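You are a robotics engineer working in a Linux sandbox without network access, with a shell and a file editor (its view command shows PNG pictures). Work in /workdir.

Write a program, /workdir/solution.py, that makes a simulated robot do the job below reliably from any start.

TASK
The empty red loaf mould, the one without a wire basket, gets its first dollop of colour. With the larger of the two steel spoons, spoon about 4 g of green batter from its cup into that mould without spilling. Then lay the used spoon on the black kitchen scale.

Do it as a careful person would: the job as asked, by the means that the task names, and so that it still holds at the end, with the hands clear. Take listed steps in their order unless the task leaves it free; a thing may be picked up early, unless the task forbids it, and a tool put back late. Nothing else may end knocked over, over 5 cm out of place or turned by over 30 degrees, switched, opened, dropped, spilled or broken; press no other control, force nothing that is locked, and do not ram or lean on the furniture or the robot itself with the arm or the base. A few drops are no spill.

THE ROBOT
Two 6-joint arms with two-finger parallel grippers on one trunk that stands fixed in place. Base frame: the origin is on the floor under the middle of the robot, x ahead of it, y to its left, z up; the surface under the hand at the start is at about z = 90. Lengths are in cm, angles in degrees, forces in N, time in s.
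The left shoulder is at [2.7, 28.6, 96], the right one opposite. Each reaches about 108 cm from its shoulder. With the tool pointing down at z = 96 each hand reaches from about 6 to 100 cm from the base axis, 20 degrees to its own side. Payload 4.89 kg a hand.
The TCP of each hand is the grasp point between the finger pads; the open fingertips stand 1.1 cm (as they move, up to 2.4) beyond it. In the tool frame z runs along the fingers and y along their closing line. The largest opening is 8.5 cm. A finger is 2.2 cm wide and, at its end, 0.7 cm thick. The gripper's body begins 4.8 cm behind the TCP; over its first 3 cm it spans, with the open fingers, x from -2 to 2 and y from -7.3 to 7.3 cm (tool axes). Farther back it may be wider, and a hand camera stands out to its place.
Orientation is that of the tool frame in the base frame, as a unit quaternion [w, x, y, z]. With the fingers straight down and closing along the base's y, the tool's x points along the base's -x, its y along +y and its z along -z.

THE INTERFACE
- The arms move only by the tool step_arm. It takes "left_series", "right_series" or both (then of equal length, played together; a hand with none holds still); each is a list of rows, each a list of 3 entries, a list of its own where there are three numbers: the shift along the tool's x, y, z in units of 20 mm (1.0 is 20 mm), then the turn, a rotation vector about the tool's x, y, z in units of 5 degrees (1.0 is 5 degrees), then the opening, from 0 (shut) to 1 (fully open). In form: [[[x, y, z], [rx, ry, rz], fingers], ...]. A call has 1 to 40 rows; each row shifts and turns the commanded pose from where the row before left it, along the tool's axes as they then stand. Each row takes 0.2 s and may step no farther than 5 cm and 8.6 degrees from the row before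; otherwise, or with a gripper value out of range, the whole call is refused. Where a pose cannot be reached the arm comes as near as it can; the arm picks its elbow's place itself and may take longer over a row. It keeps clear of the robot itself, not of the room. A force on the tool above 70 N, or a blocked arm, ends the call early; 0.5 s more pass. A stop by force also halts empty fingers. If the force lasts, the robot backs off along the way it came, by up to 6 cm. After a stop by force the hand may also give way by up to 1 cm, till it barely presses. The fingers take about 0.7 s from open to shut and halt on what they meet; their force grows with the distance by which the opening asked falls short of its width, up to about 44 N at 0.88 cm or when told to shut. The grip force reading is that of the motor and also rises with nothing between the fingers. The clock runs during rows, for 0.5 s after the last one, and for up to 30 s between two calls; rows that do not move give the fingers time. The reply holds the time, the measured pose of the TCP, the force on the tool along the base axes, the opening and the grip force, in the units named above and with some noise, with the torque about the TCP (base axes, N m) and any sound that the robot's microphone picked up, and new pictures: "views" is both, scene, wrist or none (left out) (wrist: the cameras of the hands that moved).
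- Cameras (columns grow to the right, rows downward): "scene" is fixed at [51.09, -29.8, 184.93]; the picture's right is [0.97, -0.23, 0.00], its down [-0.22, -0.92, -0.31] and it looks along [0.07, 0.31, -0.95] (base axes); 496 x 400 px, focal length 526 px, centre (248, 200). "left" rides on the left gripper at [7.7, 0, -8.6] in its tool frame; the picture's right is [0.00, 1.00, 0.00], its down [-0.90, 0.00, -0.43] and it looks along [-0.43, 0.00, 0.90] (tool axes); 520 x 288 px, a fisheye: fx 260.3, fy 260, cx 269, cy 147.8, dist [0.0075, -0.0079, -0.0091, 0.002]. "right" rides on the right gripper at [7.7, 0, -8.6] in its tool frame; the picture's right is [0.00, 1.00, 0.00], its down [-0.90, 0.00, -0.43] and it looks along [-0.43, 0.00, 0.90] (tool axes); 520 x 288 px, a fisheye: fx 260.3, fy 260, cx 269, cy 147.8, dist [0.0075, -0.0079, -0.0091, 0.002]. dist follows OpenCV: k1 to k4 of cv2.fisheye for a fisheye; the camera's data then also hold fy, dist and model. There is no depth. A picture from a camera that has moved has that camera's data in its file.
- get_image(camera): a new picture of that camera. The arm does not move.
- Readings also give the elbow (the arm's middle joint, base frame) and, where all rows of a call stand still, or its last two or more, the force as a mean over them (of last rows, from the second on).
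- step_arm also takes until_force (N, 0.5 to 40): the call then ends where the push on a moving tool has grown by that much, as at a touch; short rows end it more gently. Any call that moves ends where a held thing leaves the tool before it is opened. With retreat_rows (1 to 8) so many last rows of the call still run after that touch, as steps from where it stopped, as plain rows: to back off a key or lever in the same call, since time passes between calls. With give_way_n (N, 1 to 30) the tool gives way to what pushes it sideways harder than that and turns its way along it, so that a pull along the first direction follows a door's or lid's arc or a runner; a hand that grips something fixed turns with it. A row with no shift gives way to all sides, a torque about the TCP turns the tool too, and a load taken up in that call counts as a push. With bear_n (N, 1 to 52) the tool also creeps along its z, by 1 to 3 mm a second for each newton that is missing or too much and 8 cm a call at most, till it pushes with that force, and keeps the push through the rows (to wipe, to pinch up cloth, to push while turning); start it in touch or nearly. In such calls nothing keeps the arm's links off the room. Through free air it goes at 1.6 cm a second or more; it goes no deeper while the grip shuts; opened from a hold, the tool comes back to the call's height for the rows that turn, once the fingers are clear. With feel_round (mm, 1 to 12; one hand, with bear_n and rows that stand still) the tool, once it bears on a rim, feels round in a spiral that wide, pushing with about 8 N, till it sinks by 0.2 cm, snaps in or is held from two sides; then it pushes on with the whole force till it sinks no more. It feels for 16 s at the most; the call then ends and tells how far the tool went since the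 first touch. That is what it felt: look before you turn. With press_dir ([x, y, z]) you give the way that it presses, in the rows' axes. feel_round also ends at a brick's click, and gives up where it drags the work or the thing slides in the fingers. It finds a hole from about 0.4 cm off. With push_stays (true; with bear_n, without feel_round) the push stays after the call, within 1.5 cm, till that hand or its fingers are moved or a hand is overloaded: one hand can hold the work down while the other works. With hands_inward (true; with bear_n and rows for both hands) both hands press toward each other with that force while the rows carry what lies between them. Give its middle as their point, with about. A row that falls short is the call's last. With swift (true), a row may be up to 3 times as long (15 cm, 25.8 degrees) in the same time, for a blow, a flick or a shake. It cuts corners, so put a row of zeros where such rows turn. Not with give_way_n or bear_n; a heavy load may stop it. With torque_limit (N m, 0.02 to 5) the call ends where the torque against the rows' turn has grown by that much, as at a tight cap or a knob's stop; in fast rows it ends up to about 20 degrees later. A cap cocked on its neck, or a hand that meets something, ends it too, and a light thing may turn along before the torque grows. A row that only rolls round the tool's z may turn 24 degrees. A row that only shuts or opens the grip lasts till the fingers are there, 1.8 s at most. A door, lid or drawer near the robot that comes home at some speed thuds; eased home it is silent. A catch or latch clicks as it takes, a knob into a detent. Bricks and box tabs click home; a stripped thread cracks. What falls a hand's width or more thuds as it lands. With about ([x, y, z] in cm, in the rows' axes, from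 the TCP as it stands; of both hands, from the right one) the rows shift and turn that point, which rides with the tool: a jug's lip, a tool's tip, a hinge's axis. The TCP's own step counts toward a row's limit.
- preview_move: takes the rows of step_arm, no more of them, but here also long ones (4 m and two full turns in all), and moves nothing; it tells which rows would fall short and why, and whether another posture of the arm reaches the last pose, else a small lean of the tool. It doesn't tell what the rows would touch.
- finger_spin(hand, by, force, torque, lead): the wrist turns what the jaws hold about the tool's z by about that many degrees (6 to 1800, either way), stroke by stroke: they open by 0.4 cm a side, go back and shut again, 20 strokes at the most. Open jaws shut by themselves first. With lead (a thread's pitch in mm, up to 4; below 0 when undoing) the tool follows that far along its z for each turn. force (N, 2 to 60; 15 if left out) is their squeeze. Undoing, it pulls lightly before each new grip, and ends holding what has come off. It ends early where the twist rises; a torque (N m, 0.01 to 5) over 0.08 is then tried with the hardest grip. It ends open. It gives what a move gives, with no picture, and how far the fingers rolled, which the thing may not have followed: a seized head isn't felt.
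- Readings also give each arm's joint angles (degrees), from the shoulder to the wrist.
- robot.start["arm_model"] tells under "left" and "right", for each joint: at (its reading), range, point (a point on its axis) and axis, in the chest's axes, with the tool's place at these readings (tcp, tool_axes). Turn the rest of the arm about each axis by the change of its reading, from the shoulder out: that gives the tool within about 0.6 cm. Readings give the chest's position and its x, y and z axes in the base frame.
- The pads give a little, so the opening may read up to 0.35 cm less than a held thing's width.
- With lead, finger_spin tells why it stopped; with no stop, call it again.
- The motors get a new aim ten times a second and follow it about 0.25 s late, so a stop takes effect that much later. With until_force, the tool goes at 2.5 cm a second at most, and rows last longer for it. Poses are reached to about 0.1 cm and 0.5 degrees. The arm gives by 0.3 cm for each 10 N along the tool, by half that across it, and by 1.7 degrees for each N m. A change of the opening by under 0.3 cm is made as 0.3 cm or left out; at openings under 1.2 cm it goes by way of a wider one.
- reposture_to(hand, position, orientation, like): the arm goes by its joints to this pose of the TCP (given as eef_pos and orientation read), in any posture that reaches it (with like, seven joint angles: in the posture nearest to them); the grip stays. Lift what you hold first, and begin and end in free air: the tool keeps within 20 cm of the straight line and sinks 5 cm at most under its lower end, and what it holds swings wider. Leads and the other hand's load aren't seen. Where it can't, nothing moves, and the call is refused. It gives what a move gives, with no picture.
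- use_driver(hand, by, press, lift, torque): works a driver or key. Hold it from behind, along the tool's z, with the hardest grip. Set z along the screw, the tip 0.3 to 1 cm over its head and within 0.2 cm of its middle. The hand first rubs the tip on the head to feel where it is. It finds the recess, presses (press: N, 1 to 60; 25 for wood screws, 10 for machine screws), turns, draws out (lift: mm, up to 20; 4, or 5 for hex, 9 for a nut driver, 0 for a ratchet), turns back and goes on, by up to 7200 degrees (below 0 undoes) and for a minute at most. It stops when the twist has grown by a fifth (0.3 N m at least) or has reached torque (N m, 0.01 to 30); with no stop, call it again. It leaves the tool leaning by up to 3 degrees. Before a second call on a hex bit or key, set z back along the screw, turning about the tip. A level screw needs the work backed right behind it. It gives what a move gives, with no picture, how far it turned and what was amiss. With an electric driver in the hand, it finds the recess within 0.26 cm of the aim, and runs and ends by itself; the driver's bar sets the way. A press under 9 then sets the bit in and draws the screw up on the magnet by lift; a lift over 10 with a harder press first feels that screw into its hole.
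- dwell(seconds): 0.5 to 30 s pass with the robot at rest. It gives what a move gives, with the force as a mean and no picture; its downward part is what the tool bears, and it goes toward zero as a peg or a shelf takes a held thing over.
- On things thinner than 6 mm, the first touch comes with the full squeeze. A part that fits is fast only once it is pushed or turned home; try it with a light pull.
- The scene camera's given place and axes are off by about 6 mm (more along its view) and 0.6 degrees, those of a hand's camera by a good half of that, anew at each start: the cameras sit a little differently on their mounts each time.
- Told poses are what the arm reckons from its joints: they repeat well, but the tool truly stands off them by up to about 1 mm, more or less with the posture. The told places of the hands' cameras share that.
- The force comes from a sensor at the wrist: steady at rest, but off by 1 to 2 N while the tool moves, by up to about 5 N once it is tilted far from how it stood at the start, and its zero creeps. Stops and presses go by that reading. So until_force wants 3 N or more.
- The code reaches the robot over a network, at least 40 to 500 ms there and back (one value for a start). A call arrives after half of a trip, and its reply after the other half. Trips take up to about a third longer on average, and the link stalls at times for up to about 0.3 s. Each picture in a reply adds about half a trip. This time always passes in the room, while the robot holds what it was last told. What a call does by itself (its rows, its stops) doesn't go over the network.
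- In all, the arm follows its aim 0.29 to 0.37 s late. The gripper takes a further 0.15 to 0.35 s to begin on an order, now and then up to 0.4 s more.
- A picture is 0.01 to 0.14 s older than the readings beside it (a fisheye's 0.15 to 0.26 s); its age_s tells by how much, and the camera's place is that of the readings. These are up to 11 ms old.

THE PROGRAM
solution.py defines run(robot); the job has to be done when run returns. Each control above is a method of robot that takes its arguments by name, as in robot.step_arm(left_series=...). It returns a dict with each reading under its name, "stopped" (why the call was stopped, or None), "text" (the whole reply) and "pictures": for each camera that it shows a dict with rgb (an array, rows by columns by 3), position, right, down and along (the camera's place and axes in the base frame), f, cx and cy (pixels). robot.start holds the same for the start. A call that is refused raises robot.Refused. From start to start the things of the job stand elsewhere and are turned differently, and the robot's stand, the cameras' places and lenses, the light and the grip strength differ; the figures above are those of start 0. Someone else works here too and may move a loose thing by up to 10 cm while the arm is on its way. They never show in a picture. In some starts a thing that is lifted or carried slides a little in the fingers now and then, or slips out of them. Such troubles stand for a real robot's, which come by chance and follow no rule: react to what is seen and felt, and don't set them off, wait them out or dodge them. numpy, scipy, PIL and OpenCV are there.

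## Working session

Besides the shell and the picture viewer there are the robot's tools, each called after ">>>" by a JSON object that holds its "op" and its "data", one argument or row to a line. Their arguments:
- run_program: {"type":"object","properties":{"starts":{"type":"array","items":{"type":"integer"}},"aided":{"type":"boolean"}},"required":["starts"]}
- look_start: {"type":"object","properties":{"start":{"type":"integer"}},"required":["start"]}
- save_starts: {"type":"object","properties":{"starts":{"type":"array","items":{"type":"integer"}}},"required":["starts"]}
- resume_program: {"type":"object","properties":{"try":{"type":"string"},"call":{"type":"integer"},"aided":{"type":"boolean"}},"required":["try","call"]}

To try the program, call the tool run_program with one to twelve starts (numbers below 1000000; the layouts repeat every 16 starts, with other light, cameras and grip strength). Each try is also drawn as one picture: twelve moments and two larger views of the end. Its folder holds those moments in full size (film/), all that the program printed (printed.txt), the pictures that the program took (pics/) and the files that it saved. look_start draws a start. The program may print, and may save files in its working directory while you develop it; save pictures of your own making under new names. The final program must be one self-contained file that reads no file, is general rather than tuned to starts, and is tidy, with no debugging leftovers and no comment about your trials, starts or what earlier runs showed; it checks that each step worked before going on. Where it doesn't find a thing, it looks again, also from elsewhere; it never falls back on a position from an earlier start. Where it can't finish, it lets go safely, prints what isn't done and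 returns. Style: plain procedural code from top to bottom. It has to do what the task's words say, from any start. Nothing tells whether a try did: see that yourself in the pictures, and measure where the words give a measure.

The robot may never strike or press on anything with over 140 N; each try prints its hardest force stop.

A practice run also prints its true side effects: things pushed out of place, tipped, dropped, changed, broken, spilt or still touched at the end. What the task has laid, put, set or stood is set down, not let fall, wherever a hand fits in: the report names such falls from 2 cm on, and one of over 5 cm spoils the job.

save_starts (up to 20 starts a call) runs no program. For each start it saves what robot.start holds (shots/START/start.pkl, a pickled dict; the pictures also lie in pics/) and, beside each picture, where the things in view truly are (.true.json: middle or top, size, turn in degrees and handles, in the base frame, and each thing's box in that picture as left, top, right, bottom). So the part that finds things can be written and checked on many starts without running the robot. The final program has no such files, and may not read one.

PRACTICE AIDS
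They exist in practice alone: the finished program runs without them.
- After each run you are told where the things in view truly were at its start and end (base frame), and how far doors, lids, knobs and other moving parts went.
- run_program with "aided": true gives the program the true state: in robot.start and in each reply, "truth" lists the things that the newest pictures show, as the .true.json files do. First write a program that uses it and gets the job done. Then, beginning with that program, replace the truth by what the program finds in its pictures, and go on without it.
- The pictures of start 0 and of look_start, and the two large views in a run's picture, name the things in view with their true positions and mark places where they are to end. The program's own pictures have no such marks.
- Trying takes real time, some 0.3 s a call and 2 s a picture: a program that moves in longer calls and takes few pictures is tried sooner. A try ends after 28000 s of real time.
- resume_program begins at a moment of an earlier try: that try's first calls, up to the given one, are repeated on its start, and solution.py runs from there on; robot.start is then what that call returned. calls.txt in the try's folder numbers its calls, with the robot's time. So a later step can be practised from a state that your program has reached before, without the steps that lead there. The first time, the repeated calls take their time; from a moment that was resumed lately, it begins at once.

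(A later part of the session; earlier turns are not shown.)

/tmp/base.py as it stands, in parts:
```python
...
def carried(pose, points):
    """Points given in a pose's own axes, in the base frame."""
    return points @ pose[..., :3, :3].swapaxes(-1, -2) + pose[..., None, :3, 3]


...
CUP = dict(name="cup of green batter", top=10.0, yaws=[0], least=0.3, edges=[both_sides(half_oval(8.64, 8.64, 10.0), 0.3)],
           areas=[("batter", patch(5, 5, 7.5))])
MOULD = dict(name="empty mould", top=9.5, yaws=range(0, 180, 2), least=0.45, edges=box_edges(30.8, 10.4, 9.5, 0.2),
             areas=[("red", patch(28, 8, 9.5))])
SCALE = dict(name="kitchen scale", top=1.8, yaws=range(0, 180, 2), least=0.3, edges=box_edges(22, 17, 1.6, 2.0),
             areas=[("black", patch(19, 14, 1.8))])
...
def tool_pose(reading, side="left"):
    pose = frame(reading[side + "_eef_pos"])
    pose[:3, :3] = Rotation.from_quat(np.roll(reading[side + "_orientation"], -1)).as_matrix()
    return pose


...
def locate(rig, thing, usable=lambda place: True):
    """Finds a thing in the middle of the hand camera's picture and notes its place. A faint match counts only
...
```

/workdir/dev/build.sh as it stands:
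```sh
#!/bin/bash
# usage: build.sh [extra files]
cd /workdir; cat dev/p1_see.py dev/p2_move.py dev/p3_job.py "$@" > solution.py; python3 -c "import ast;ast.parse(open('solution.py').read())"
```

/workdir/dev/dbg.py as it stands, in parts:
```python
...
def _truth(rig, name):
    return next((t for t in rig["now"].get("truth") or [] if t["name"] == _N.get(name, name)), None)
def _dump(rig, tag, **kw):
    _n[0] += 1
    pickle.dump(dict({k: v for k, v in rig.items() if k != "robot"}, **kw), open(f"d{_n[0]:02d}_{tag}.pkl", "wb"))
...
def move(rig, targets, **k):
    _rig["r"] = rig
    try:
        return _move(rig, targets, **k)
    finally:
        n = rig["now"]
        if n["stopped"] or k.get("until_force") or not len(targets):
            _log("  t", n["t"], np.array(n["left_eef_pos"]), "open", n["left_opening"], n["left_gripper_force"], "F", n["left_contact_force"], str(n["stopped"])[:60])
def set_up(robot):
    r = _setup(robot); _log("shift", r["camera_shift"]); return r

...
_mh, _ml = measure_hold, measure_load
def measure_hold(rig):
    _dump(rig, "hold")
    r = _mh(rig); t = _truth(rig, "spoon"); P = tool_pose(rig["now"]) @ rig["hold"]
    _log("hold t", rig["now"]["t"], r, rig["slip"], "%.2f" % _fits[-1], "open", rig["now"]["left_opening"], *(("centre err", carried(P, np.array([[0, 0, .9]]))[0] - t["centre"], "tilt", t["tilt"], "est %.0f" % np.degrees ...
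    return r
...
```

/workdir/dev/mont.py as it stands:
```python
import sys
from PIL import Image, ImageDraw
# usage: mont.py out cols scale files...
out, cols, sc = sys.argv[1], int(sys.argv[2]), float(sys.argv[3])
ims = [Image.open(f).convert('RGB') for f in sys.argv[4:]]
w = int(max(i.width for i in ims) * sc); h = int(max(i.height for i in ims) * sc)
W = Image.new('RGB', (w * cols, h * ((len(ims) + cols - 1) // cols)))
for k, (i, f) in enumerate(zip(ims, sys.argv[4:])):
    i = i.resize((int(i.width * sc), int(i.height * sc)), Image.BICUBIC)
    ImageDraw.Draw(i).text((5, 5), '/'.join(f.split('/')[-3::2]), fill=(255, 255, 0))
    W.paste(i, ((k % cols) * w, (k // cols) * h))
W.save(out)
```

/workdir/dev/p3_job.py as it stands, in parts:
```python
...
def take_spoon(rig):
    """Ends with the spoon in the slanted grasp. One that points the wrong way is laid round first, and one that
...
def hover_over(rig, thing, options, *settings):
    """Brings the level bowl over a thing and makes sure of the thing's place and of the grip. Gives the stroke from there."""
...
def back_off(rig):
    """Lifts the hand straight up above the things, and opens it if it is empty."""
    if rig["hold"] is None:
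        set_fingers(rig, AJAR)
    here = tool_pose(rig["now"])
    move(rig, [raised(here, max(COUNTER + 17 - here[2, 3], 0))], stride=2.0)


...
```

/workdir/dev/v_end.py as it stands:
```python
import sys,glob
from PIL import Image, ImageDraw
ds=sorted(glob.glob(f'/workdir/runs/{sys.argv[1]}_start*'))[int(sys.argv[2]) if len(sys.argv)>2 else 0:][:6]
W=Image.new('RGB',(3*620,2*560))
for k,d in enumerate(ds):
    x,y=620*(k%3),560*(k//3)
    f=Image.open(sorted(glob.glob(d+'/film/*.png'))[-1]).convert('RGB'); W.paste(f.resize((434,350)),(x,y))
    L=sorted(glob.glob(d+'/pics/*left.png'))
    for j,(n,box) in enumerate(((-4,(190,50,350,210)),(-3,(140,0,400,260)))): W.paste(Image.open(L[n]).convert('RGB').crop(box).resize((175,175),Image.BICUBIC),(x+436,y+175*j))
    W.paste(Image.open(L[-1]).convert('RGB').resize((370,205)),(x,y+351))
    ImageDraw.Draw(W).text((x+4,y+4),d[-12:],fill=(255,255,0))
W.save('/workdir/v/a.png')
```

View /workdir/v/a.png

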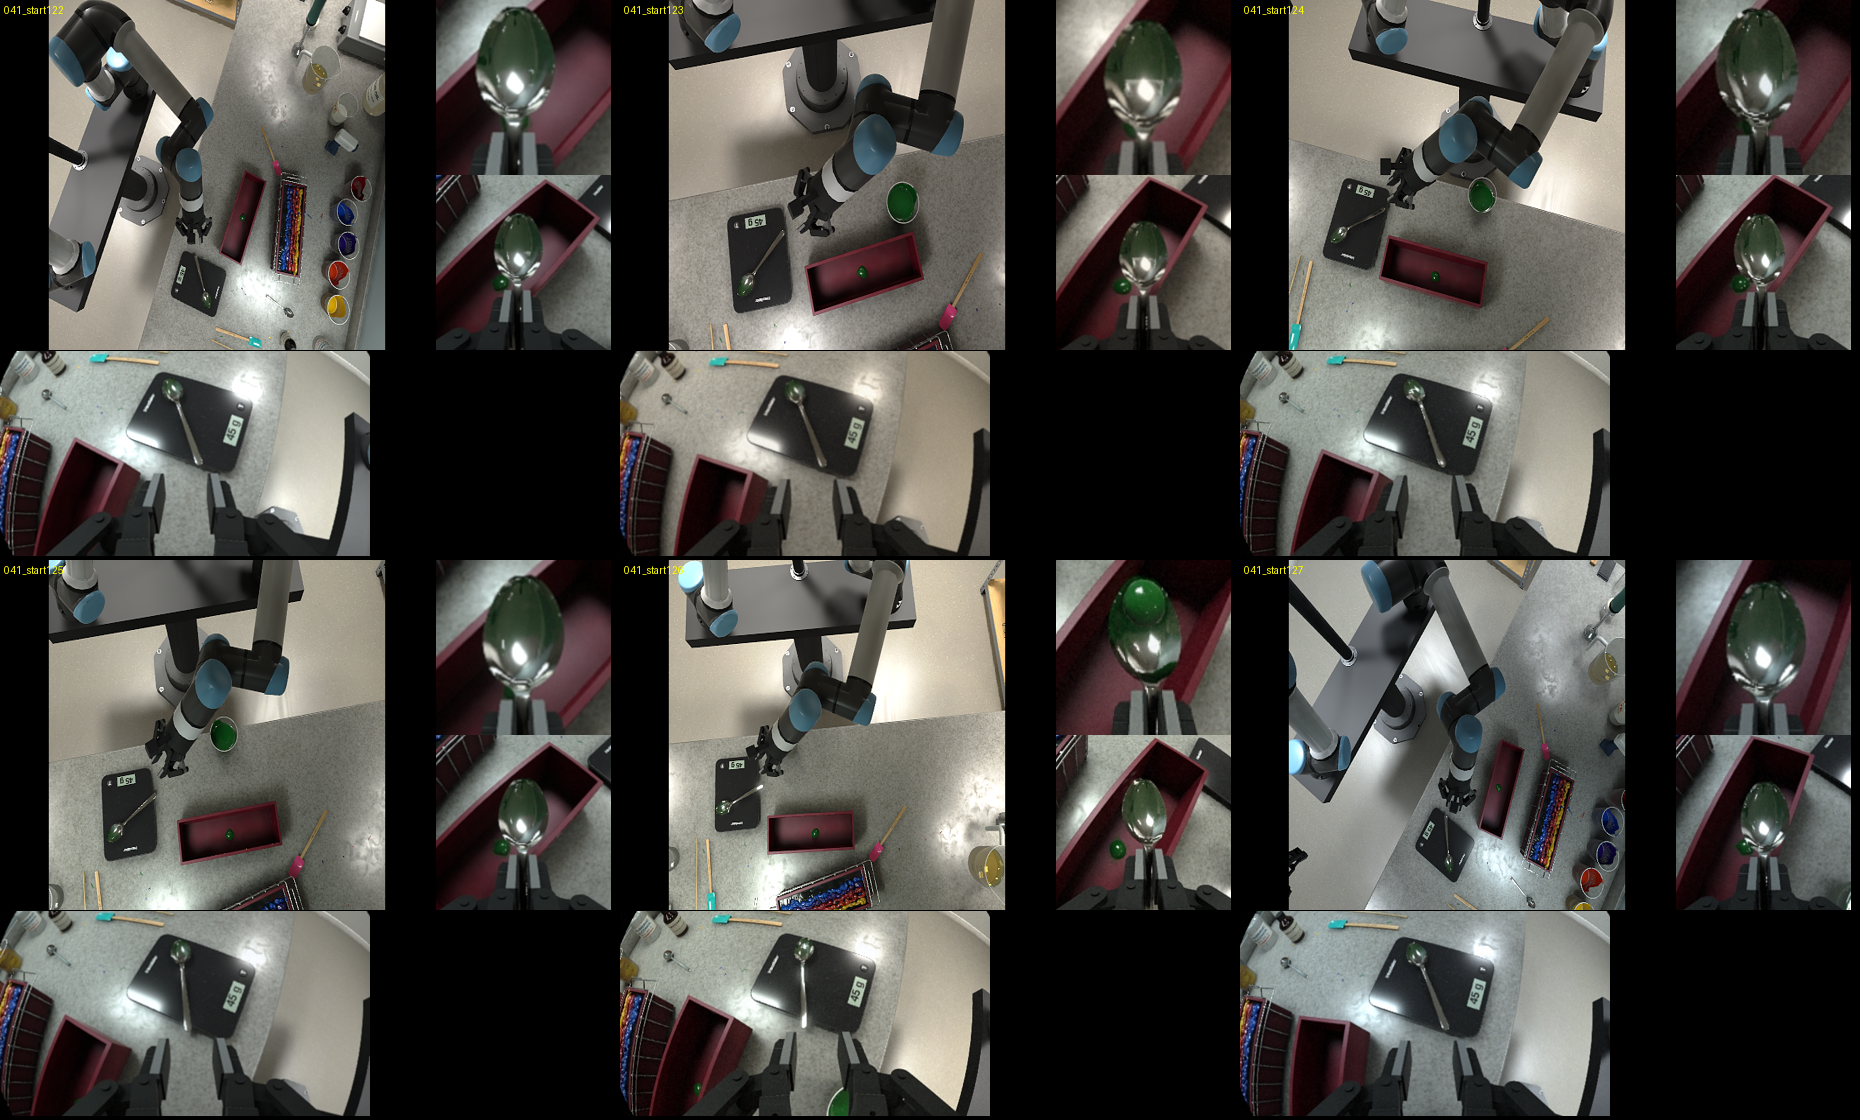

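>>> {"op": "run_program", "data": {
  "starts": [112,113,114,115,116,117,118,119,120,121]
}}

```text
start 112: the program ran to its end; ended at 169 s after 53 calls; force stops 0; side effects: none; picture: runs/042_start112/film.png
truly, at the start (base frame, cm): spoon middle [58.9, 10.6, 90.9], turned 74.0 degrees; cup of green batter middle [60.5, -10.1, 95.0], turned 85.0 degrees; empty loaf mould middle [78.4, -0.5, 94.7], turned -98.0 degrees; kitchen scale pan top [71.8, -27.0, 91.8], turned -90.0 degrees; kitchen scale tare button middle [61.4, -32.5, 91.9], slid to -0.0 (shut 0.0, open 0.2); kitchen scale middle [70.0, -27.0, 90.9], turned -90.0 degrees; pink spatula spoon middle [86.2, 30.8, 90.4], turned -47.0 degrees
truly, at the end (base frame, cm): spoon middle [71.0, -25.8, 92.7], turned -49.0 degrees; cup of green batter middle [60.5, -10.2, 95.0], turned 86.0 degrees; empty loaf mould middle [78.4, -0.5, 94.7], turned -98.0 degrees; kitchen scale pan top [71.8, -27.0, 91.8], turned -90.0 degrees; kitchen scale middle [70.0, -27.0, 90.9], turned -90.0 degrees; kitchen scale tare button middle [61.4, -32.5, 91.9], slid to -0.0 (shut 0.0, open 0.2); wire basket middle [101.4, 5.2, 95.7], turned -79.0 degrees; rainbow soap loaf middle [101.5, 4.9, 95.2]; loaf mould middle [101.5, 5.0, 95.3], turned -79.0 degrees; teal spatula spoon middle [93.0, -37.5, 90.4], turned 6.0 degrees
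truly, parts that move: kitchen scale tare button slides from 0 (shut) to 2 (open) mm: -0 at the start, -0 to -0 on the way, -0 at the end; trigger of the thermometer slides from 0 (shut) to 5 (open) mm: -0 at the start, -0 to -0 on the way, -0 at the end
The spoon holds about 4.1 g of batter.
The batter is in the mould and the spoon lies on the scale.

start 113: the program ran to its end; ended at 182 s after 61 calls; force stops 0; side effects: none; picture: runs/042_start113/film.png
truly, at the start (base frame, cm): spoon middle [78.7, 62.1, 90.9], turned -85.0 degrees; cup of green batter middle [70.3, 10.9, 95.0], turned -167.0 degrees; empty loaf mould middle [83.8, 6.6, 94.7], turned 93.0 degrees; kitchen scale pan top [76.8, -22.0, 91.8], turned -90.0 degrees; kitchen scale tare button middle [66.4, -27.5, 91.9], slid to -0.0 (shut 0.0, open 0.2); kitchen scale middle [75.0, -22.0, 90.9], turned -90.0 degrees
truly, at the end (base frame, cm): spoon middle [76.2, -20.8, 92.7], turned -59.0 degrees; cup of green batter middle [70.3, 10.9, 95.0], turned -167.0 degrees; empty loaf mould middle [83.8, 6.6, 94.7], turned 93.0 degrees; kitchen scale pan top [76.8, -22.0, 91.8], turned -90.0 degrees; kitchen scale middle [75.0, -22.0, 90.9], turned -90.0 degrees; kitchen scale tare button middle [66.4, -27.5, 91.9], slid to -0.0 (shut 0.0, open 0.2); wire basket middle [106.4, 10.2, 95.7], turned -79.0 degrees; rainbow soap loaf middle [106.5, 9.9, 95.2]
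truly, parts that move: kitchen scale tare button slides from 0 (shut) to 2 (open) mm: -0 at the start, -0 to -0 on the way, -0 at the end; top left drawer unit drawer slides from 0 (shut) to 475 (open) mm: 0 at the start, 0 to 0 on the way, 0 at the end; dial turns from 0 (shut) to 355 (open) degrees: 0 at the start, 0 to 0 on the way, 0 at the end; second left drawer unit drawer slides from 0 (shut) to 475 (open) mm: 0 at the start, 0 to 0 on the way, 0 at the end; hot plate stir dial turns from 0 (shut) to 180 (open) degrees: 0 at the start, 0 to 0 on the way, 0 at the end
Setback: the spoon has slipped out of the fingers
The spoon holds about 3.9 g of batter.
The batter is in the mould and the spoon lies on the scale.

start 114: the program ran to its end; ended at 130 s after 44 calls; force stops 0; side effects: none; picture: runs/042_start114/film.png
truly, at the start (base frame, cm): spoon middle [61.0, 44.5, 90.9], turned 16.0 degrees; cup of green batter middle [65.8, 7.6, 95.0], turned -41.0 degrees; empty loaf mould middle [84.1, -1.3, 94.7], turned 93.0 degrees; kitchen scale pan top [71.8, -32.0, 91.8], turned -90.0 degrees; kitchen scale tare button middle [61.4, -37.5, 91.9], slid to -0.0 (shut 0.0, open 0.2); kitchen scale middle [70.0, -32.0, 90.9], turned -90.0 degrees
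truly, at the end (base frame, cm): spoon middle [71.4, -30.6, 92.7], turned -59.0 degrees; cup of green batter middle [65.8, 7.6, 95.0], turned -41.0 degrees; empty loaf mould middle [84.1, -1.3, 94.7], turned 93.0 degrees; kitchen scale pan top [71.8, -32.0, 91.8], turned -90.0 degrees; kitchen scale middle [70.0, -32.0, 90.9], turned -90.0 degrees; kitchen scale tare button middle [61.4, -37.5, 91.9], slid to -0.0 (shut 0.0, open 0.2); wire basket middle [101.4, 0.2, 95.7], turned -79.0 degrees; rainbow soap loaf middle [101.5, -0.1, 95.2]; loaf mould middle [101.5, 0.0, 95.3], turned -79.0 degrees; teal spatula spoon middle [93.0, -42.5, 90.4], turned 6.0 degrees
truly, parts that move: kitchen scale tare button slides from 0 (shut) to 2 (open) mm: -0 at the start, -0 to -0 on the way, -0 at the end; top left drawer unit drawer slides from 0 (shut) to 475 (open) mm: 0 at the start, 0 to 0 on the way, 0 at the end; second left drawer unit drawer slides from 0 (shut) to 475 (open) mm: 0 at the start, 0 to 0 on the way, 0 at the end
The spoon holds about 3.7 g of batter.
The batter is in the mould and the spoon lies on the scale.

start 115: the program ran to its end; ended at 113 s after 39 calls; force stops 0; side effects: none; picture: runs/042_start115/film.png
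truly, at the start (base frame, cm): spoon middle [79.5, 56.4, 90.9], turned -36.0 degrees; cup of green batter middle [72.0, 10.0, 95.0], turned 122.0 degrees; empty loaf mould middle [86.5, 8.5, 94.7], turned -83.0 degrees; kitchen scale pan top [76.8, -22.0, 91.8], turned -90.0 degrees
truly, at the end (base frame, cm): spoon middle [75.6, -20.7, 92.7], turned -50.0 degrees; cup of green batter middle [72.0, 9.9, 95.0], turned 122.0 degrees; empty loaf mould middle [86.5, 8.5, 94.7], turned -83.0 degrees; kitchen scale pan top [76.8, -22.0, 91.8], turned -90.0 degrees; kitchen scale middle [75.0, -22.0, 90.9], turned -90.0 degrees; kitchen scale tare button middle [66.4, -27.5, 91.9], slid to -0.0 (shut 0.0, open 0.2); wire basket middle [106.4, 10.2, 95.7], turned -79.0 degrees; rainbow soap loaf middle [106.5, 10.0, 95.2]
truly, parts that move: kitchen scale tare button slides from 0 (shut) to 2 (open) mm: -0 at the start, -0 to -0 on the way, -0 at the end; top left drawer unit drawer slides from 0 (shut) to 475 (open) mm: 0 at the start, 0 to 0 on the way, 0 at the end; dial turns from 0 (shut) to 355 (open) degrees: 0 at the start, 0 to 0 on the way, 0 at the end; second left drawer unit drawer slides from 0 (shut) to 475 (open) mm: 0 at the start, 0 to 0 on the way, 0 at the end
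The spoon holds about 4.2 g of batter.
The batter is in the mould and the spoon lies on the scale.

start 116: the program ran to its end; ended at 142 s after 48 calls; force stops 0; side effects: none; picture: runs/042_start116/film.png
truly, at the start (base frame, cm): spoon middle [80.8, 50.6, 90.9], turned 131.0 degrees; cup of green batter middle [69.4, 7.3, 95.0], turned -161.0 degrees; empty loaf mould middle [87.9, 1.0, 94.7], turned -91.0 degrees; kitchen scale pan top [76.8, -27.0, 91.8], turned -90.0 degrees; kitchen scale tare button middle [66.4, -32.5, 91.9], slid to -0.0 (shut 0.0, open 0.2); kitchen scale middle [75.0, -27.0, 90.9], turned -90.0 degrees
truly, at the end (base frame, cm): spoon middle [76.1, -26.1, 92.7], turned -50.0 degrees; cup of green batter middle [69.4, 7.3, 95.0], turned -161.0 degrees; empty loaf mould middle [87.9, 1.0, 94.7], turned -91.0 degrees; kitchen scale pan top [76.8, -27.0, 91.8], turned -90.0 degrees; kitchen scale middle [75.0, -27.0, 90.9], turned -90.0 degrees; kitchen scale tare button middle [66.4, -32.5, 91.9], slid to -0.0 (shut 0.0, open 0.2); wire basket middle [106.4, 5.2, 95.7], turned -79.0 degrees; rainbow soap loaf middle [106.5, 5.0, 95.2]; loaf mould middle [106.5, 5.0, 95.3], turned -79.0 degrees; teal spatula spoon middle [98.0, -37.5, 90.4], turned 6.0 degrees
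truly, parts that move: kitchen scale tare button slides from 0 (shut) to 2 (open) mm: -0 at the start, -0 to -0 on the way, -0 at the end; top left drawer unit drawer slides from 0 (shut) to 475 (open) mm: 0 at the start, 0 to 0 on the way, 0 at the end; dial turns from 0 (shut) to 355 (open) degrees: 0 at the start, 0 to 0 on the way, 0 at the end; second left drawer unit drawer slides from 0 (shut) to 475 (open) mm: 0 at the start, 0 to 0 on the way, 0 at the end
The spoon holds about 3.6 g of batter.
The batter is in the mould and the spoon lies on the scale.

start 117: the program ran to its end; ended at 389 s after 113 calls; force stops 0; side effects: none; picture: runs/042_start117/film.png
truly, at the start (base frame, cm): spoon middle [63.6, 46.0, 90.9], turned 42.0 degrees; cup of green batter middle [63.3, 18.0, 95.0], turned -171.0 degrees; empty loaf mould middle [85.0, 5.0, 94.7], turned -90.0 degrees; kitchen scale pan top [76.8, -27.0, 91.8], turned -90.0 degrees; kitchen scale tare button middle [66.4, -32.5, 91.9], slid to -0.0 (shut 0.0, open 0.2); kitchen scale middle [75.0, -27.0, 90.9], turned -90.0 degrees
truly, at the end (base frame, cm): spoon middle [76.2, -26.0, 92.7], turned -50.0 degrees; cup of green batter middle [62.7, 15.9, 95.0], turned -172.0 degrees; empty loaf mould middle [85.0, 5.0, 94.7], turned -90.0 degrees; kitchen scale pan top [76.8, -27.0, 91.8], turned -90.0 degrees; kitchen scale middle [75.0, -27.0, 90.9], turned -90.0 degrees; kitchen scale tare button middle [66.4, -32.5, 91.9], slid to -0.0 (shut 0.0, open 0.2); wire basket middle [106.4, 5.2, 95.7], turned -79.0 degrees; rainbow soap loaf middle [106.5, 5.0, 95.2]; loaf mould middle [106.5, 5.0, 95.3], turned -79.0 degrees
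truly, parts that move: kitchen scale tare button slides from 0 (shut) to 2 (open) mm: -0 at the start, -0 to -0 on the way, -0 at the end; key of the stick blender slides from 0 (shut) to 3 (open) mm: -0 at the start, -0 to -0 on the way, -0 at the end; top left drawer unit drawer slides from 0 (shut) to 475 (open) mm: 0 at the start, 0 to 0 on the way, 0 at the end
Setback: the spoon is no longer where it was seen
Setback: the spoon has slipped out of the fingers
Setback: the spoon has slipped out of the fingers
The spoon holds about 3.8 g of batter.
The batter is in the mould and the spoon lies on the scale.

start 118: the program ran to its end; ended at 158 s after 53 calls; force stops 0; side effects: none; picture: runs/042_start118/film.png
truly, at the start (base frame, cm): spoon middle [74.3, 46.2, 90.9], turned 14.0 degrees; cup of green batter middle [66.8, 12.3, 95.0], turned -42.0 degrees; empty loaf mould middle [81.7, -2.3, 94.7], turned -84.0 degrees; kitchen scale pan top [76.8, -32.0, 91.8], turned -90.0 degrees; kitchen scale tare button middle [66.4, -37.5, 91.9], slid to -0.0 (shut 0.0, open 0.2); kitchen scale middle [75.0, -32.0, 90.9], turned -90.0 degrees
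truly, at the end (base frame, cm): spoon middle [75.7, -29.3, 92.7], turned -61.0 degrees; cup of green batter middle [66.8, 12.1, 95.0], turned -42.0 degrees; empty loaf mould middle [81.7, -2.3, 94.7], turned -84.0 degrees; kitchen scale pan top [76.8, -32.0, 91.8], turned -90.0 degrees; kitchen scale middle [75.0, -32.0, 90.9], turned -90.0 degrees; kitchen scale tare button middle [66.4, -37.5, 91.9], slid to -0.0 (shut 0.0, open 0.2); wire basket middle [106.4, 0.2, 95.7], turned -79.0 degrees; rainbow soap loaf middle [106.5, -0.1, 95.2]; loaf mould middle [106.5, 0.0, 95.3], turned -79.0 degrees; teal spatula spoon middle [98.0, -42.5, 90.4], turned 6.0 degrees
truly, parts that move: kitchen scale tare button slides from 0 (shut) to 2 (open) mm: -0 at the start, -0 to -0 on the way, -0 at the end; top left drawer unit drawer slides from 0 (shut) to 475 (open) mm: 0 at the start, 0 to 0 on the way, 0 at the end; dial turns from 0 (shut) to 355 (open) degrees: 0 at the start, 0 to 0 on the way, 0 at the end; second left drawer unit drawer slides from 0 (shut) to 475 (open) mm: 0 at the start, 0 to 0 on the way, 0 at the end
Setback: the spoon is no longer where it was seen
The spoon holds about 4.1 g of batter.
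The batter is in the mould and the spoon lies on the scale.

start 119: the program ran to its end; ended at 248 s after 70 calls; force stops 0; side effects: none; picture: runs/042_start119/film.png
truly, at the start (base frame, cm): spoon middle [90.7, 48.2, 90.9], turned 31.0 degrees; cup of green batter middle [69.3, -9.2, 95.0], turned 135.0 degrees; empty loaf mould middle [85.0, 5.0, 94.7], turned -90.0 degrees; kitchen scale pan top [76.8, -27.0, 91.8], turned -90.0 degrees
truly, at the end (base frame, cm): spoon middle [75.8, -25.8, 92.7], turned -49.0 degrees; cup of green batter middle [69.3, -9.2, 95.0], turned 135.0 degrees; empty loaf mould middle [85.0, 5.0, 94.7], turned -90.0 degrees; kitchen scale pan top [76.8, -27.0, 91.8], turned -90.0 degrees; kitchen scale middle [75.0, -27.0, 90.9], turned -90.0 degrees; kitchen scale tare button middle [66.4, -32.5, 91.9], slid to -0.0 (shut 0.0, open 0.2); wire basket middle [106.4, 5.2, 95.7], turned -79.0 degrees; rainbow soap loaf middle [106.5, 4.9, 95.2]; loaf mould middle [106.5, 5.0, 95.3], turned -79.0 degrees
truly, parts that move: kitchen scale tare button slides from 0 (shut) to 2 (open) mm: -0 at the start, -0 to -0 on the way, -0 at the end; key of the stick blender slides from 0 (shut) to 3 (open) mm: -0 at the start, -0 to -0 on the way, -0 at the end; dial turns from 0 (shut) to 355 (open) degrees: 0 at the start, 0 to 0 on the way, 0 at the end; top left drawer unit drawer slides from 0 (shut) to 475 (open) mm: 0 at the start, 0 to 0 on the way, 0 at the end; second left drawer unit drawer slides from 0 (shut) to 475 (open) mm: 0 at the start, 0 to 0 on the way, 0 at the end
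The spoon holds about 3.9 g of batter.
The batter is in the mould and the spoon lies on the scale.

start 120: the program ran to its end; ended at 145 s after 50 calls; force stops 0; side effects: none; picture: runs/042_start120/film.png
truly, at the start (base frame, cm): spoon middle [94.1, 46.2, 90.9], turned 22.0 degrees; cup of green batter middle [65.6, 8.0, 95.0], turned 17.0 degrees; empty loaf mould middle [85.0, 5.0, 94.7], turned -90.0 degrees; kitchen scale pan top [76.8, -27.0, 91.8], turned -90.0 degrees; kitchen scale tare button middle [66.4, -32.5, 91.9], slid to -0.0 (shut 0.0, open 0.2); kitchen scale middle [75.0, -27.0, 90.9], turned -90.0 degrees
truly, at the end (base frame, cm): spoon middle [75.9, -25.9, 92.7], turned -49.0 degrees; cup of green batter middle [65.6, 8.0, 95.0], turned 17.0 degrees; empty loaf mould middle [85.0, 5.0, 94.7], turned -90.0 degrees; kitchen scale pan top [76.8, -27.0, 91.8], turned -90.0 degrees; kitchen scale middle [75.0, -27.0, 90.9], turned -90.0 degrees; kitchen scale tare button middle [66.4, -32.5, 91.9], slid to -0.0 (shut 0.0, open 0.2); wire basket middle [106.4, 5.2, 95.7], turned -79.0 degrees; rainbow soap loaf middle [106.5, 4.9, 95.2]; loaf mould middle [106.5, 5.0, 95.3], turned -79.0 degrees
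truly, parts that move: kitchen scale tare button slides from 0 (shut) to 2 (open) mm: -0 at the start, -0 to -0 on the way, -0 at the end; dial turns from 0 (shut) to 355 (open) degrees: 0 at the start, 0 to 0 on the way, 0 at the end; top left drawer unit drawer slides from 0 (shut) to 475 (open) mm: 0 at the start, 0 to 0 on the way, 0 at the end; castor oil pump slides from 0 (shut) to 22 (open) mm: -0 at the start, -0 to -0 on the way, -0 at the end; second left drawer unit drawer slides from 0 (shut) to 475 (open) mm: 0 at the start, 0 to 0 on the way, 0 at the end
Setback: the spoon is no longer where it was seen
The spoon holds about 4.0 g of batter.
The batter is in the mould and the spoon lies on the scale.

start 121: the program ran to its end; ended at 114 s after 37 calls; force stops 0; side effects: none; picture: runs/042_start121/film.png
truly, at the start (base frame, cm): spoon middle [69.1, 53.1, 90.9], turned -42.0 degrees; cup of green batter middle [60.9, -0.4, 95.0], turned 20.0 degrees; empty loaf mould middle [80.0, 5.0, 94.7], turned -90.0 degrees; kitchen scale pan top [71.8, -27.0, 91.8], turned -90.0 degrees; kitchen scale tare button middle [61.4, -32.5, 91.9], slid to -0.0 (shut 0.0, open 0.2); kitchen scale middle [70.0, -27.0, 90.9], turned -90.0 degrees
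truly, at the end (base frame, cm): spoon middle [71.0, -25.7, 92.7], turned -50.0 degrees; cup of green batter middle [60.9, -0.4, 95.0], turned 20.0 degrees; empty loaf mould middle [80.0, 5.0, 94.7], turned -90.0 degrees; kitchen scale pan top [71.8, -27.0, 91.8], turned -90.0 degrees; kitchen scale middle [70.0, -27.0, 90.9], turned -90.0 degrees; kitchen scale tare button middle [61.4, -32.5, 91.9], slid to -0.0 (shut 0.0, open 0.2); wire basket middle [101.4, 5.2, 95.7], turned -79.0 degrees; rainbow soap loaf middle [101.5, 4.9, 95.2]; loaf mould middle [101.5, 5.0, 95.3], turned -79.0 degrees; teal spatula spoon middle [93.0, -37.5, 90.4], turned 6.0 degrees
truly, parts that move: kitchen scale tare button slides from 0 (shut) to 2 (open) mm: -0 at the start, -0 to -0 on the way, -0 at the end; top left drawer unit drawer slides from 0 (shut) to 475 (open) mm: 0 at the start, 0 to 0 on the way, 0 at the end; dial turns from 0 (shut) to 355 (open) degrees: 0 at the start, 0 to 0 on the way, 0 at the end; second left drawer unit drawer slides from 0 (shut) to 475 (open) mm: 0 at the start, 0 to 0 on the way, 0 at the end
Setback: the spoon is no longer where it was seen
The spoon holds about 4.1 g of batter.
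The batter is in the mould and the spoon lies on the scale.
```

```bash
cd /workdir; python3 dev/v_end.py 042 0; cp v/a.png v/b.png; python3 dev/v_end.py 042 6; cp v/a.png v/c.png; python3 dev/mont.py v/a.png 5 0.7 $(ls runs/042_start117/pics/*left.png | tail -25); tail -48 runs/042_start117/calls.txt | awk '{printf "%s:%.1f ", $1, $2-p; p=$2}'
```

```text
66:233.9 67:1.4 68:8.5 69:2.1 70:4.3 71:1.2 72:2.4 73:1.7 74:8.3 75:4.1 76:1.3 77:2.5 78:2.2 79:3.1 80:3.5 81:2.0 82:4.5 83:1.2 84:2.6 85:1.7 86:1.6 87:4.2 88:3.5 89:2.6 90:4.5 91:2.7 92:3.5 93:2.7 94:4.4 95:2.5 96:3.5 97:2.6 98:4.5 99:2.6 100:3.6 101:2.6 102:4.6 103:4.8 104:9.9 105:3.9 106:2.7 107:4.1 108:2.4 109:3.5 110:1.4 111:2.2 112:2.4 113:2.6 
```

View /workdir/v/b.png

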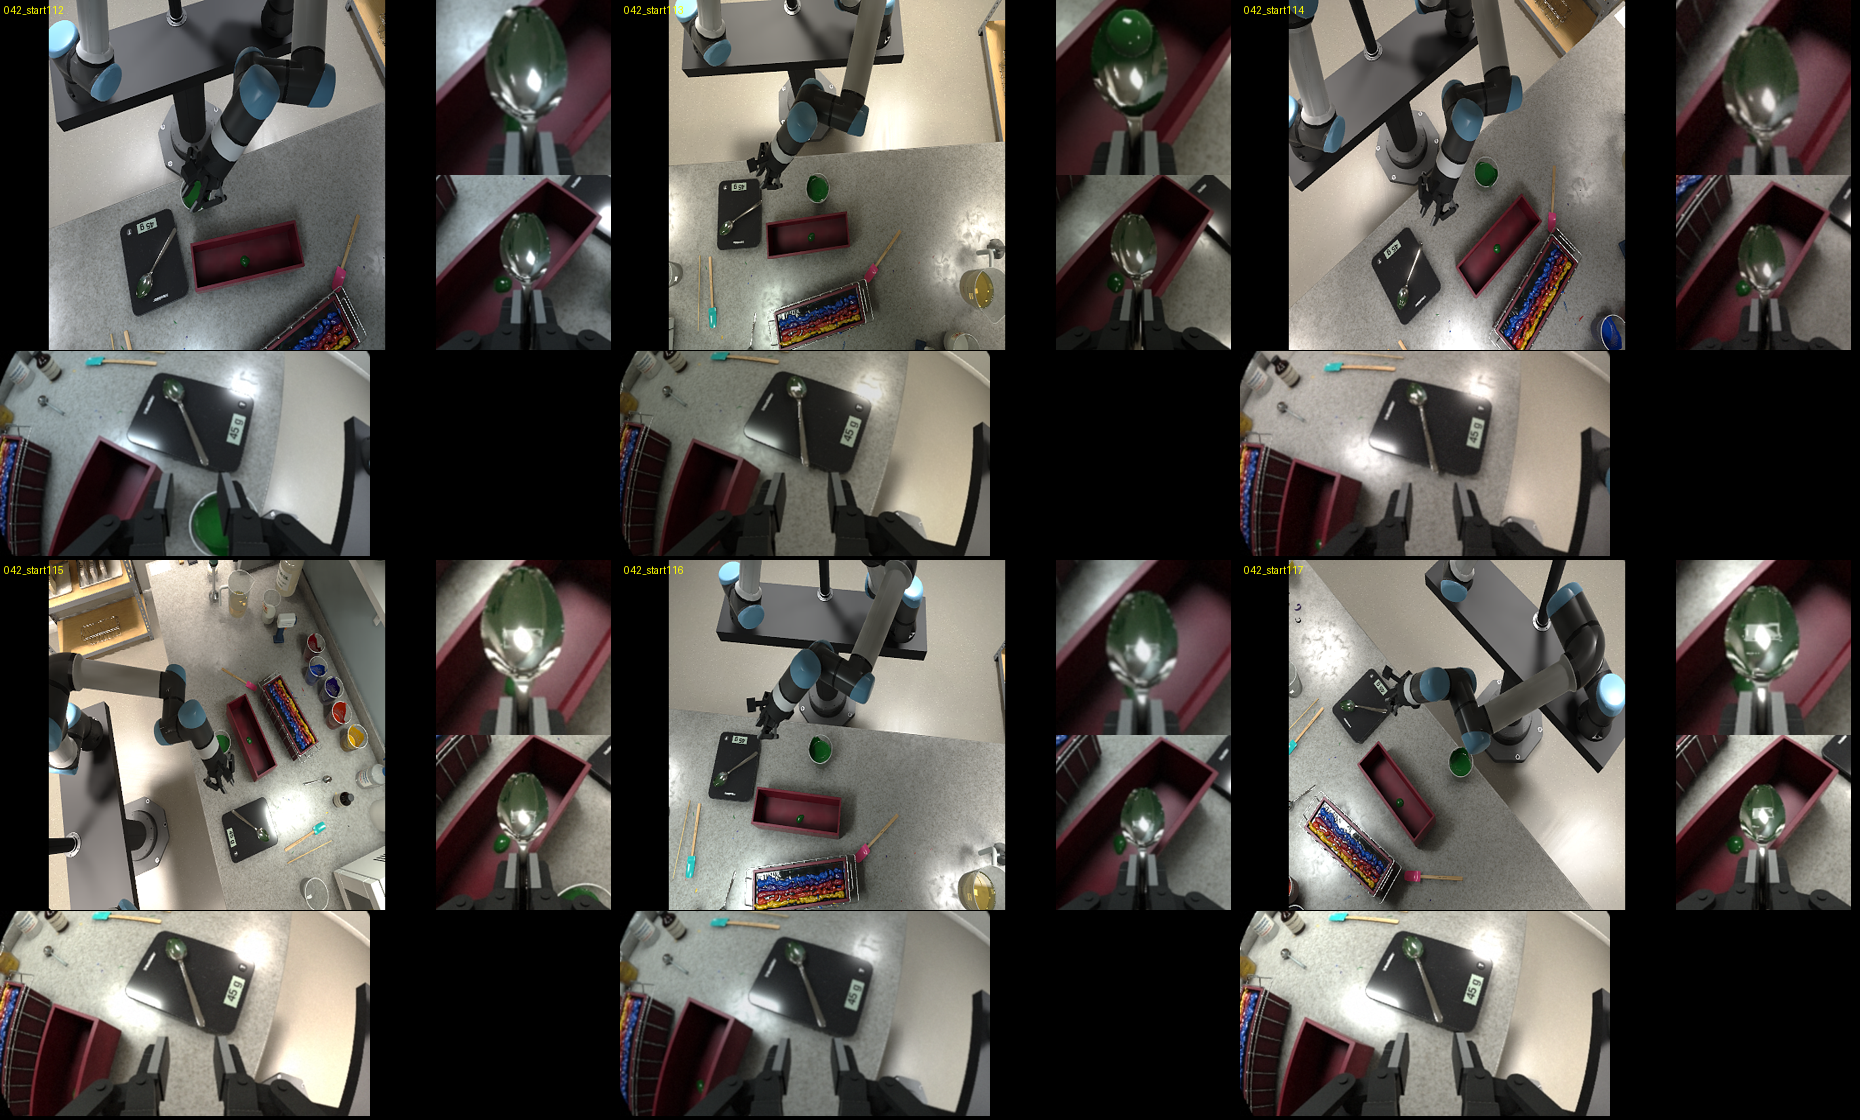

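View /workdir/v/c.png

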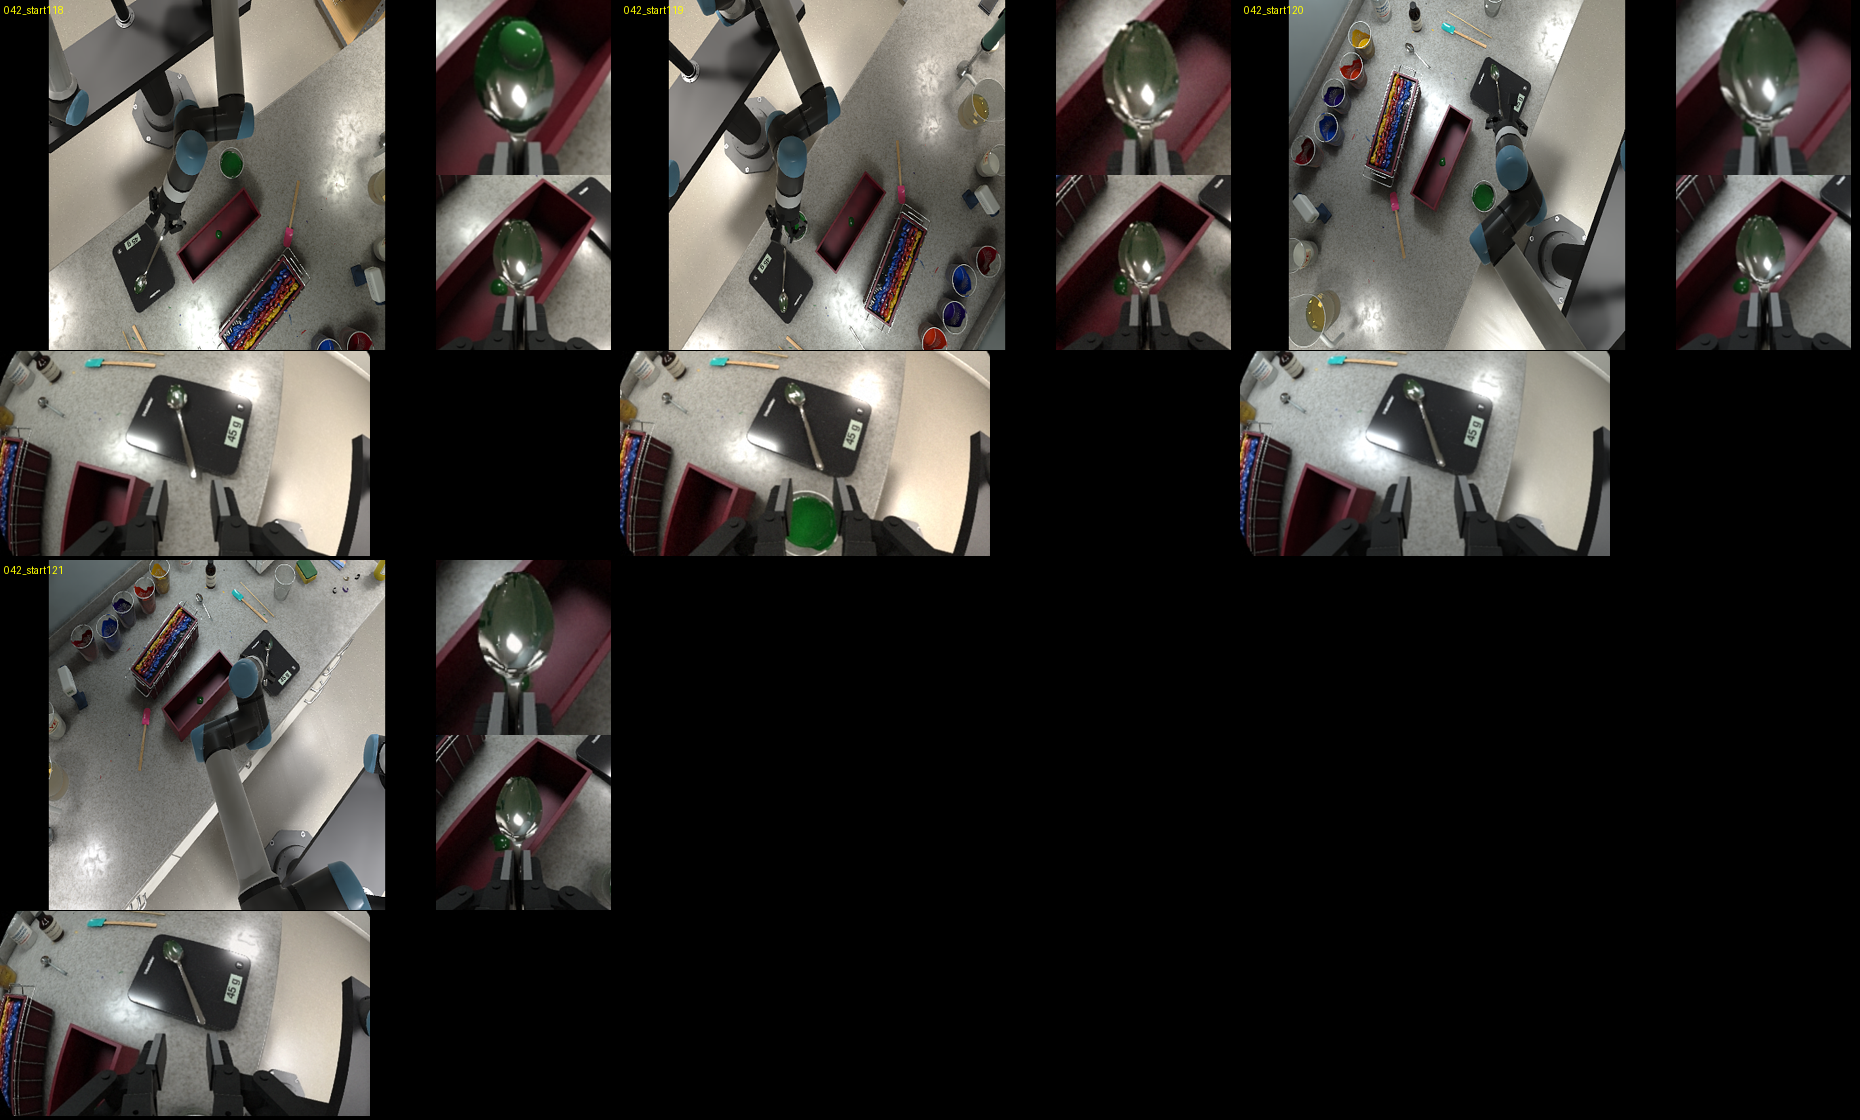

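View /workdir/v/a.png

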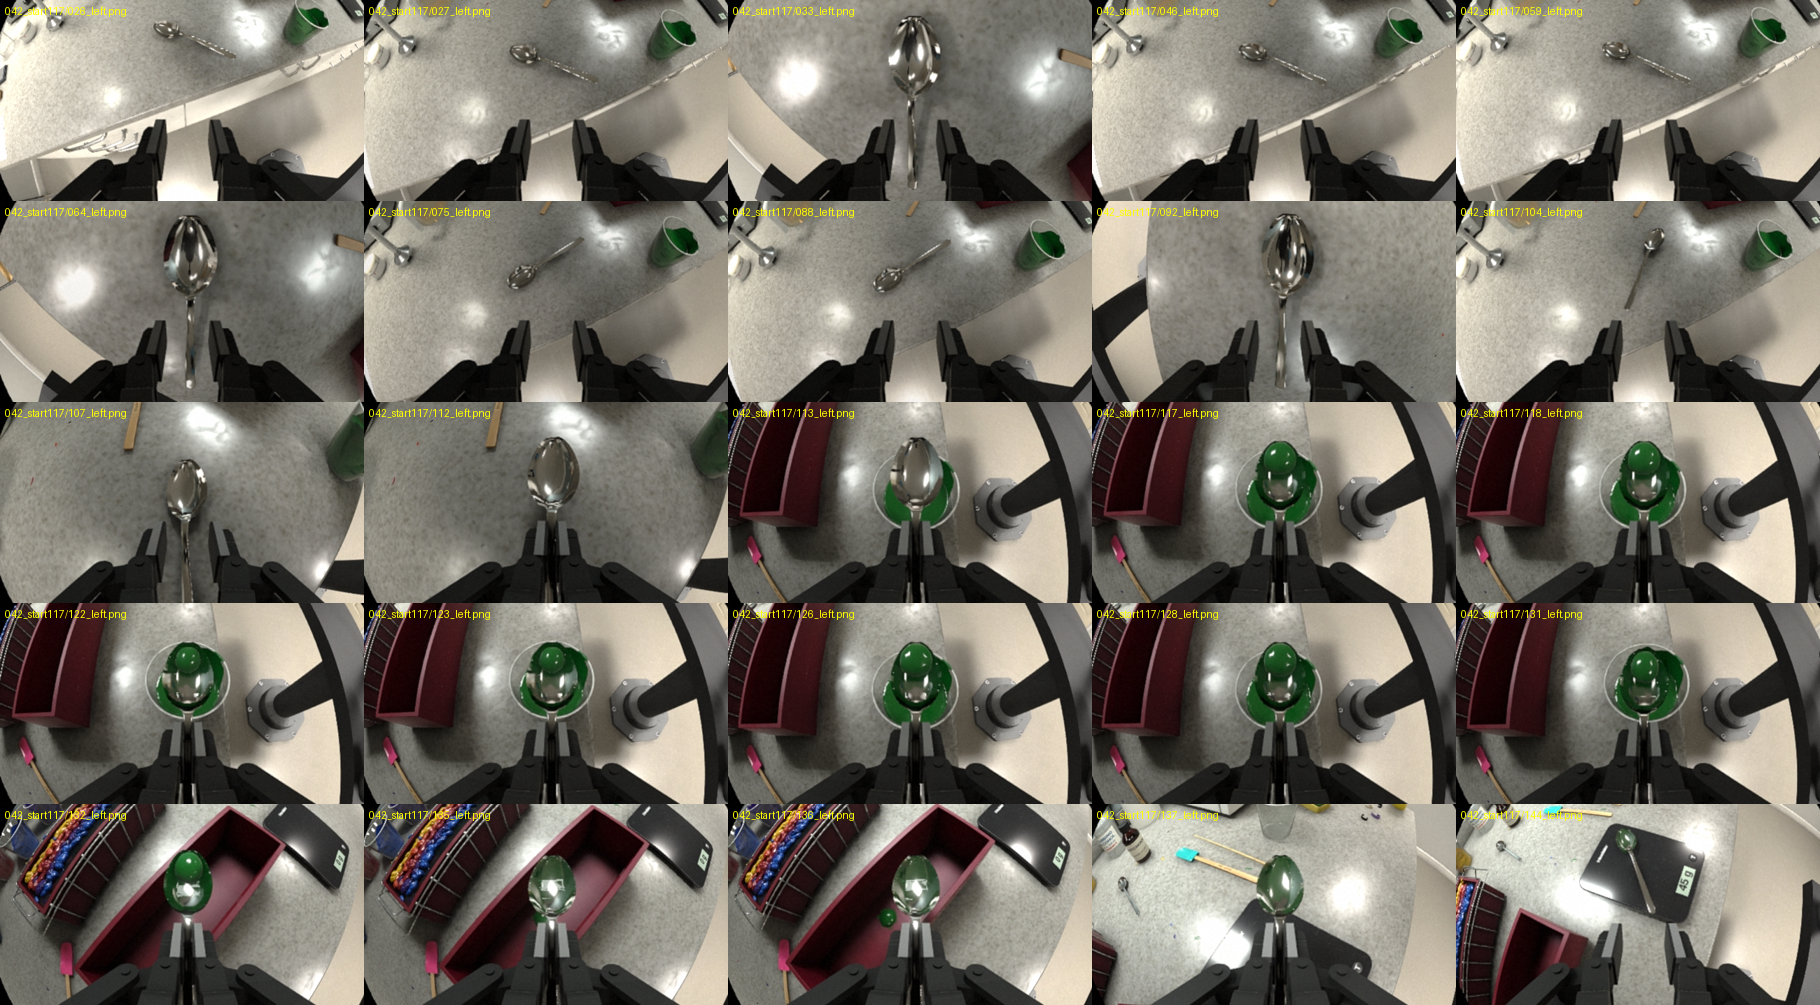

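```bash
cd /workdir; cat > dev/y6.py <<'E'


def scoop(rig):
    for i in range(12):
        height = (6.4, 6.8, 6.8)[i % 3]
        path = hover_over(rig, CUP, ways_to_dip, height)
        true = np.array(_truth(rig, "cup of green batter")["centre"][:2]); h = (path[0] @ rig["hold"])[:2, 0]
        s = _truth(rig, "spoon"); e = np.array(s["centre"]) - carried(tool_pose(rig["now"]) @ rig["hold"], np.array([[0, 0, .9]]))[0]
        out = ["e%.1f s%.1f" % ((rig["places"][CUP["name"]][:2] - true) @ h, e[:2] @ h)]
        for k, leg in enumerate(np.split(path, [8, 14])):
            look = k == 2 or i % 2
            move(rig, leg, rest=0 if look else k + 1, look=look)
            err = np.linalg.norm(tool_pose(rig["now"])[:3, 3] - leg[-1][:3, 3])
            if err > 0.15: out.append("err%.2f" % err)
            if not look: out.append("-"); continue
            c = _truth(rig, "cup of green batter"); d = np.array(c["centre"][:2]) - true
            out.append("%.1f" % (d @ h) + ("/%.1f" % (d @ [-h[1], h[0]]) if np.abs(d).max() > 0.25 else ""))
            if np.abs(d).max() > 0.25: _dump(rig, "push")
        measure_hold(rig)
        print(" ".join(out), "g%.1f" % _ml(rig), "t%d" % _truth(rig, "spoon")["tilt"], end="; " if i % 3 < 2 else "\n")
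def run(robot):
    rig = set_up(robot)
    for attempt in range(8):
        try:
            if attempt: back_off(rig)
            for thing in (SCALE, MOULD, CUP):
                if thing["name"] not in rig["places"]: locate(rig, thing)
            if rig["hold"] is None: take_spoon(rig)
            scoop(rig); return
        except Setback as s: print(s)
E
dev/build.sh dev/dbg.py dev/y6.py
```

```text
(no output)
```

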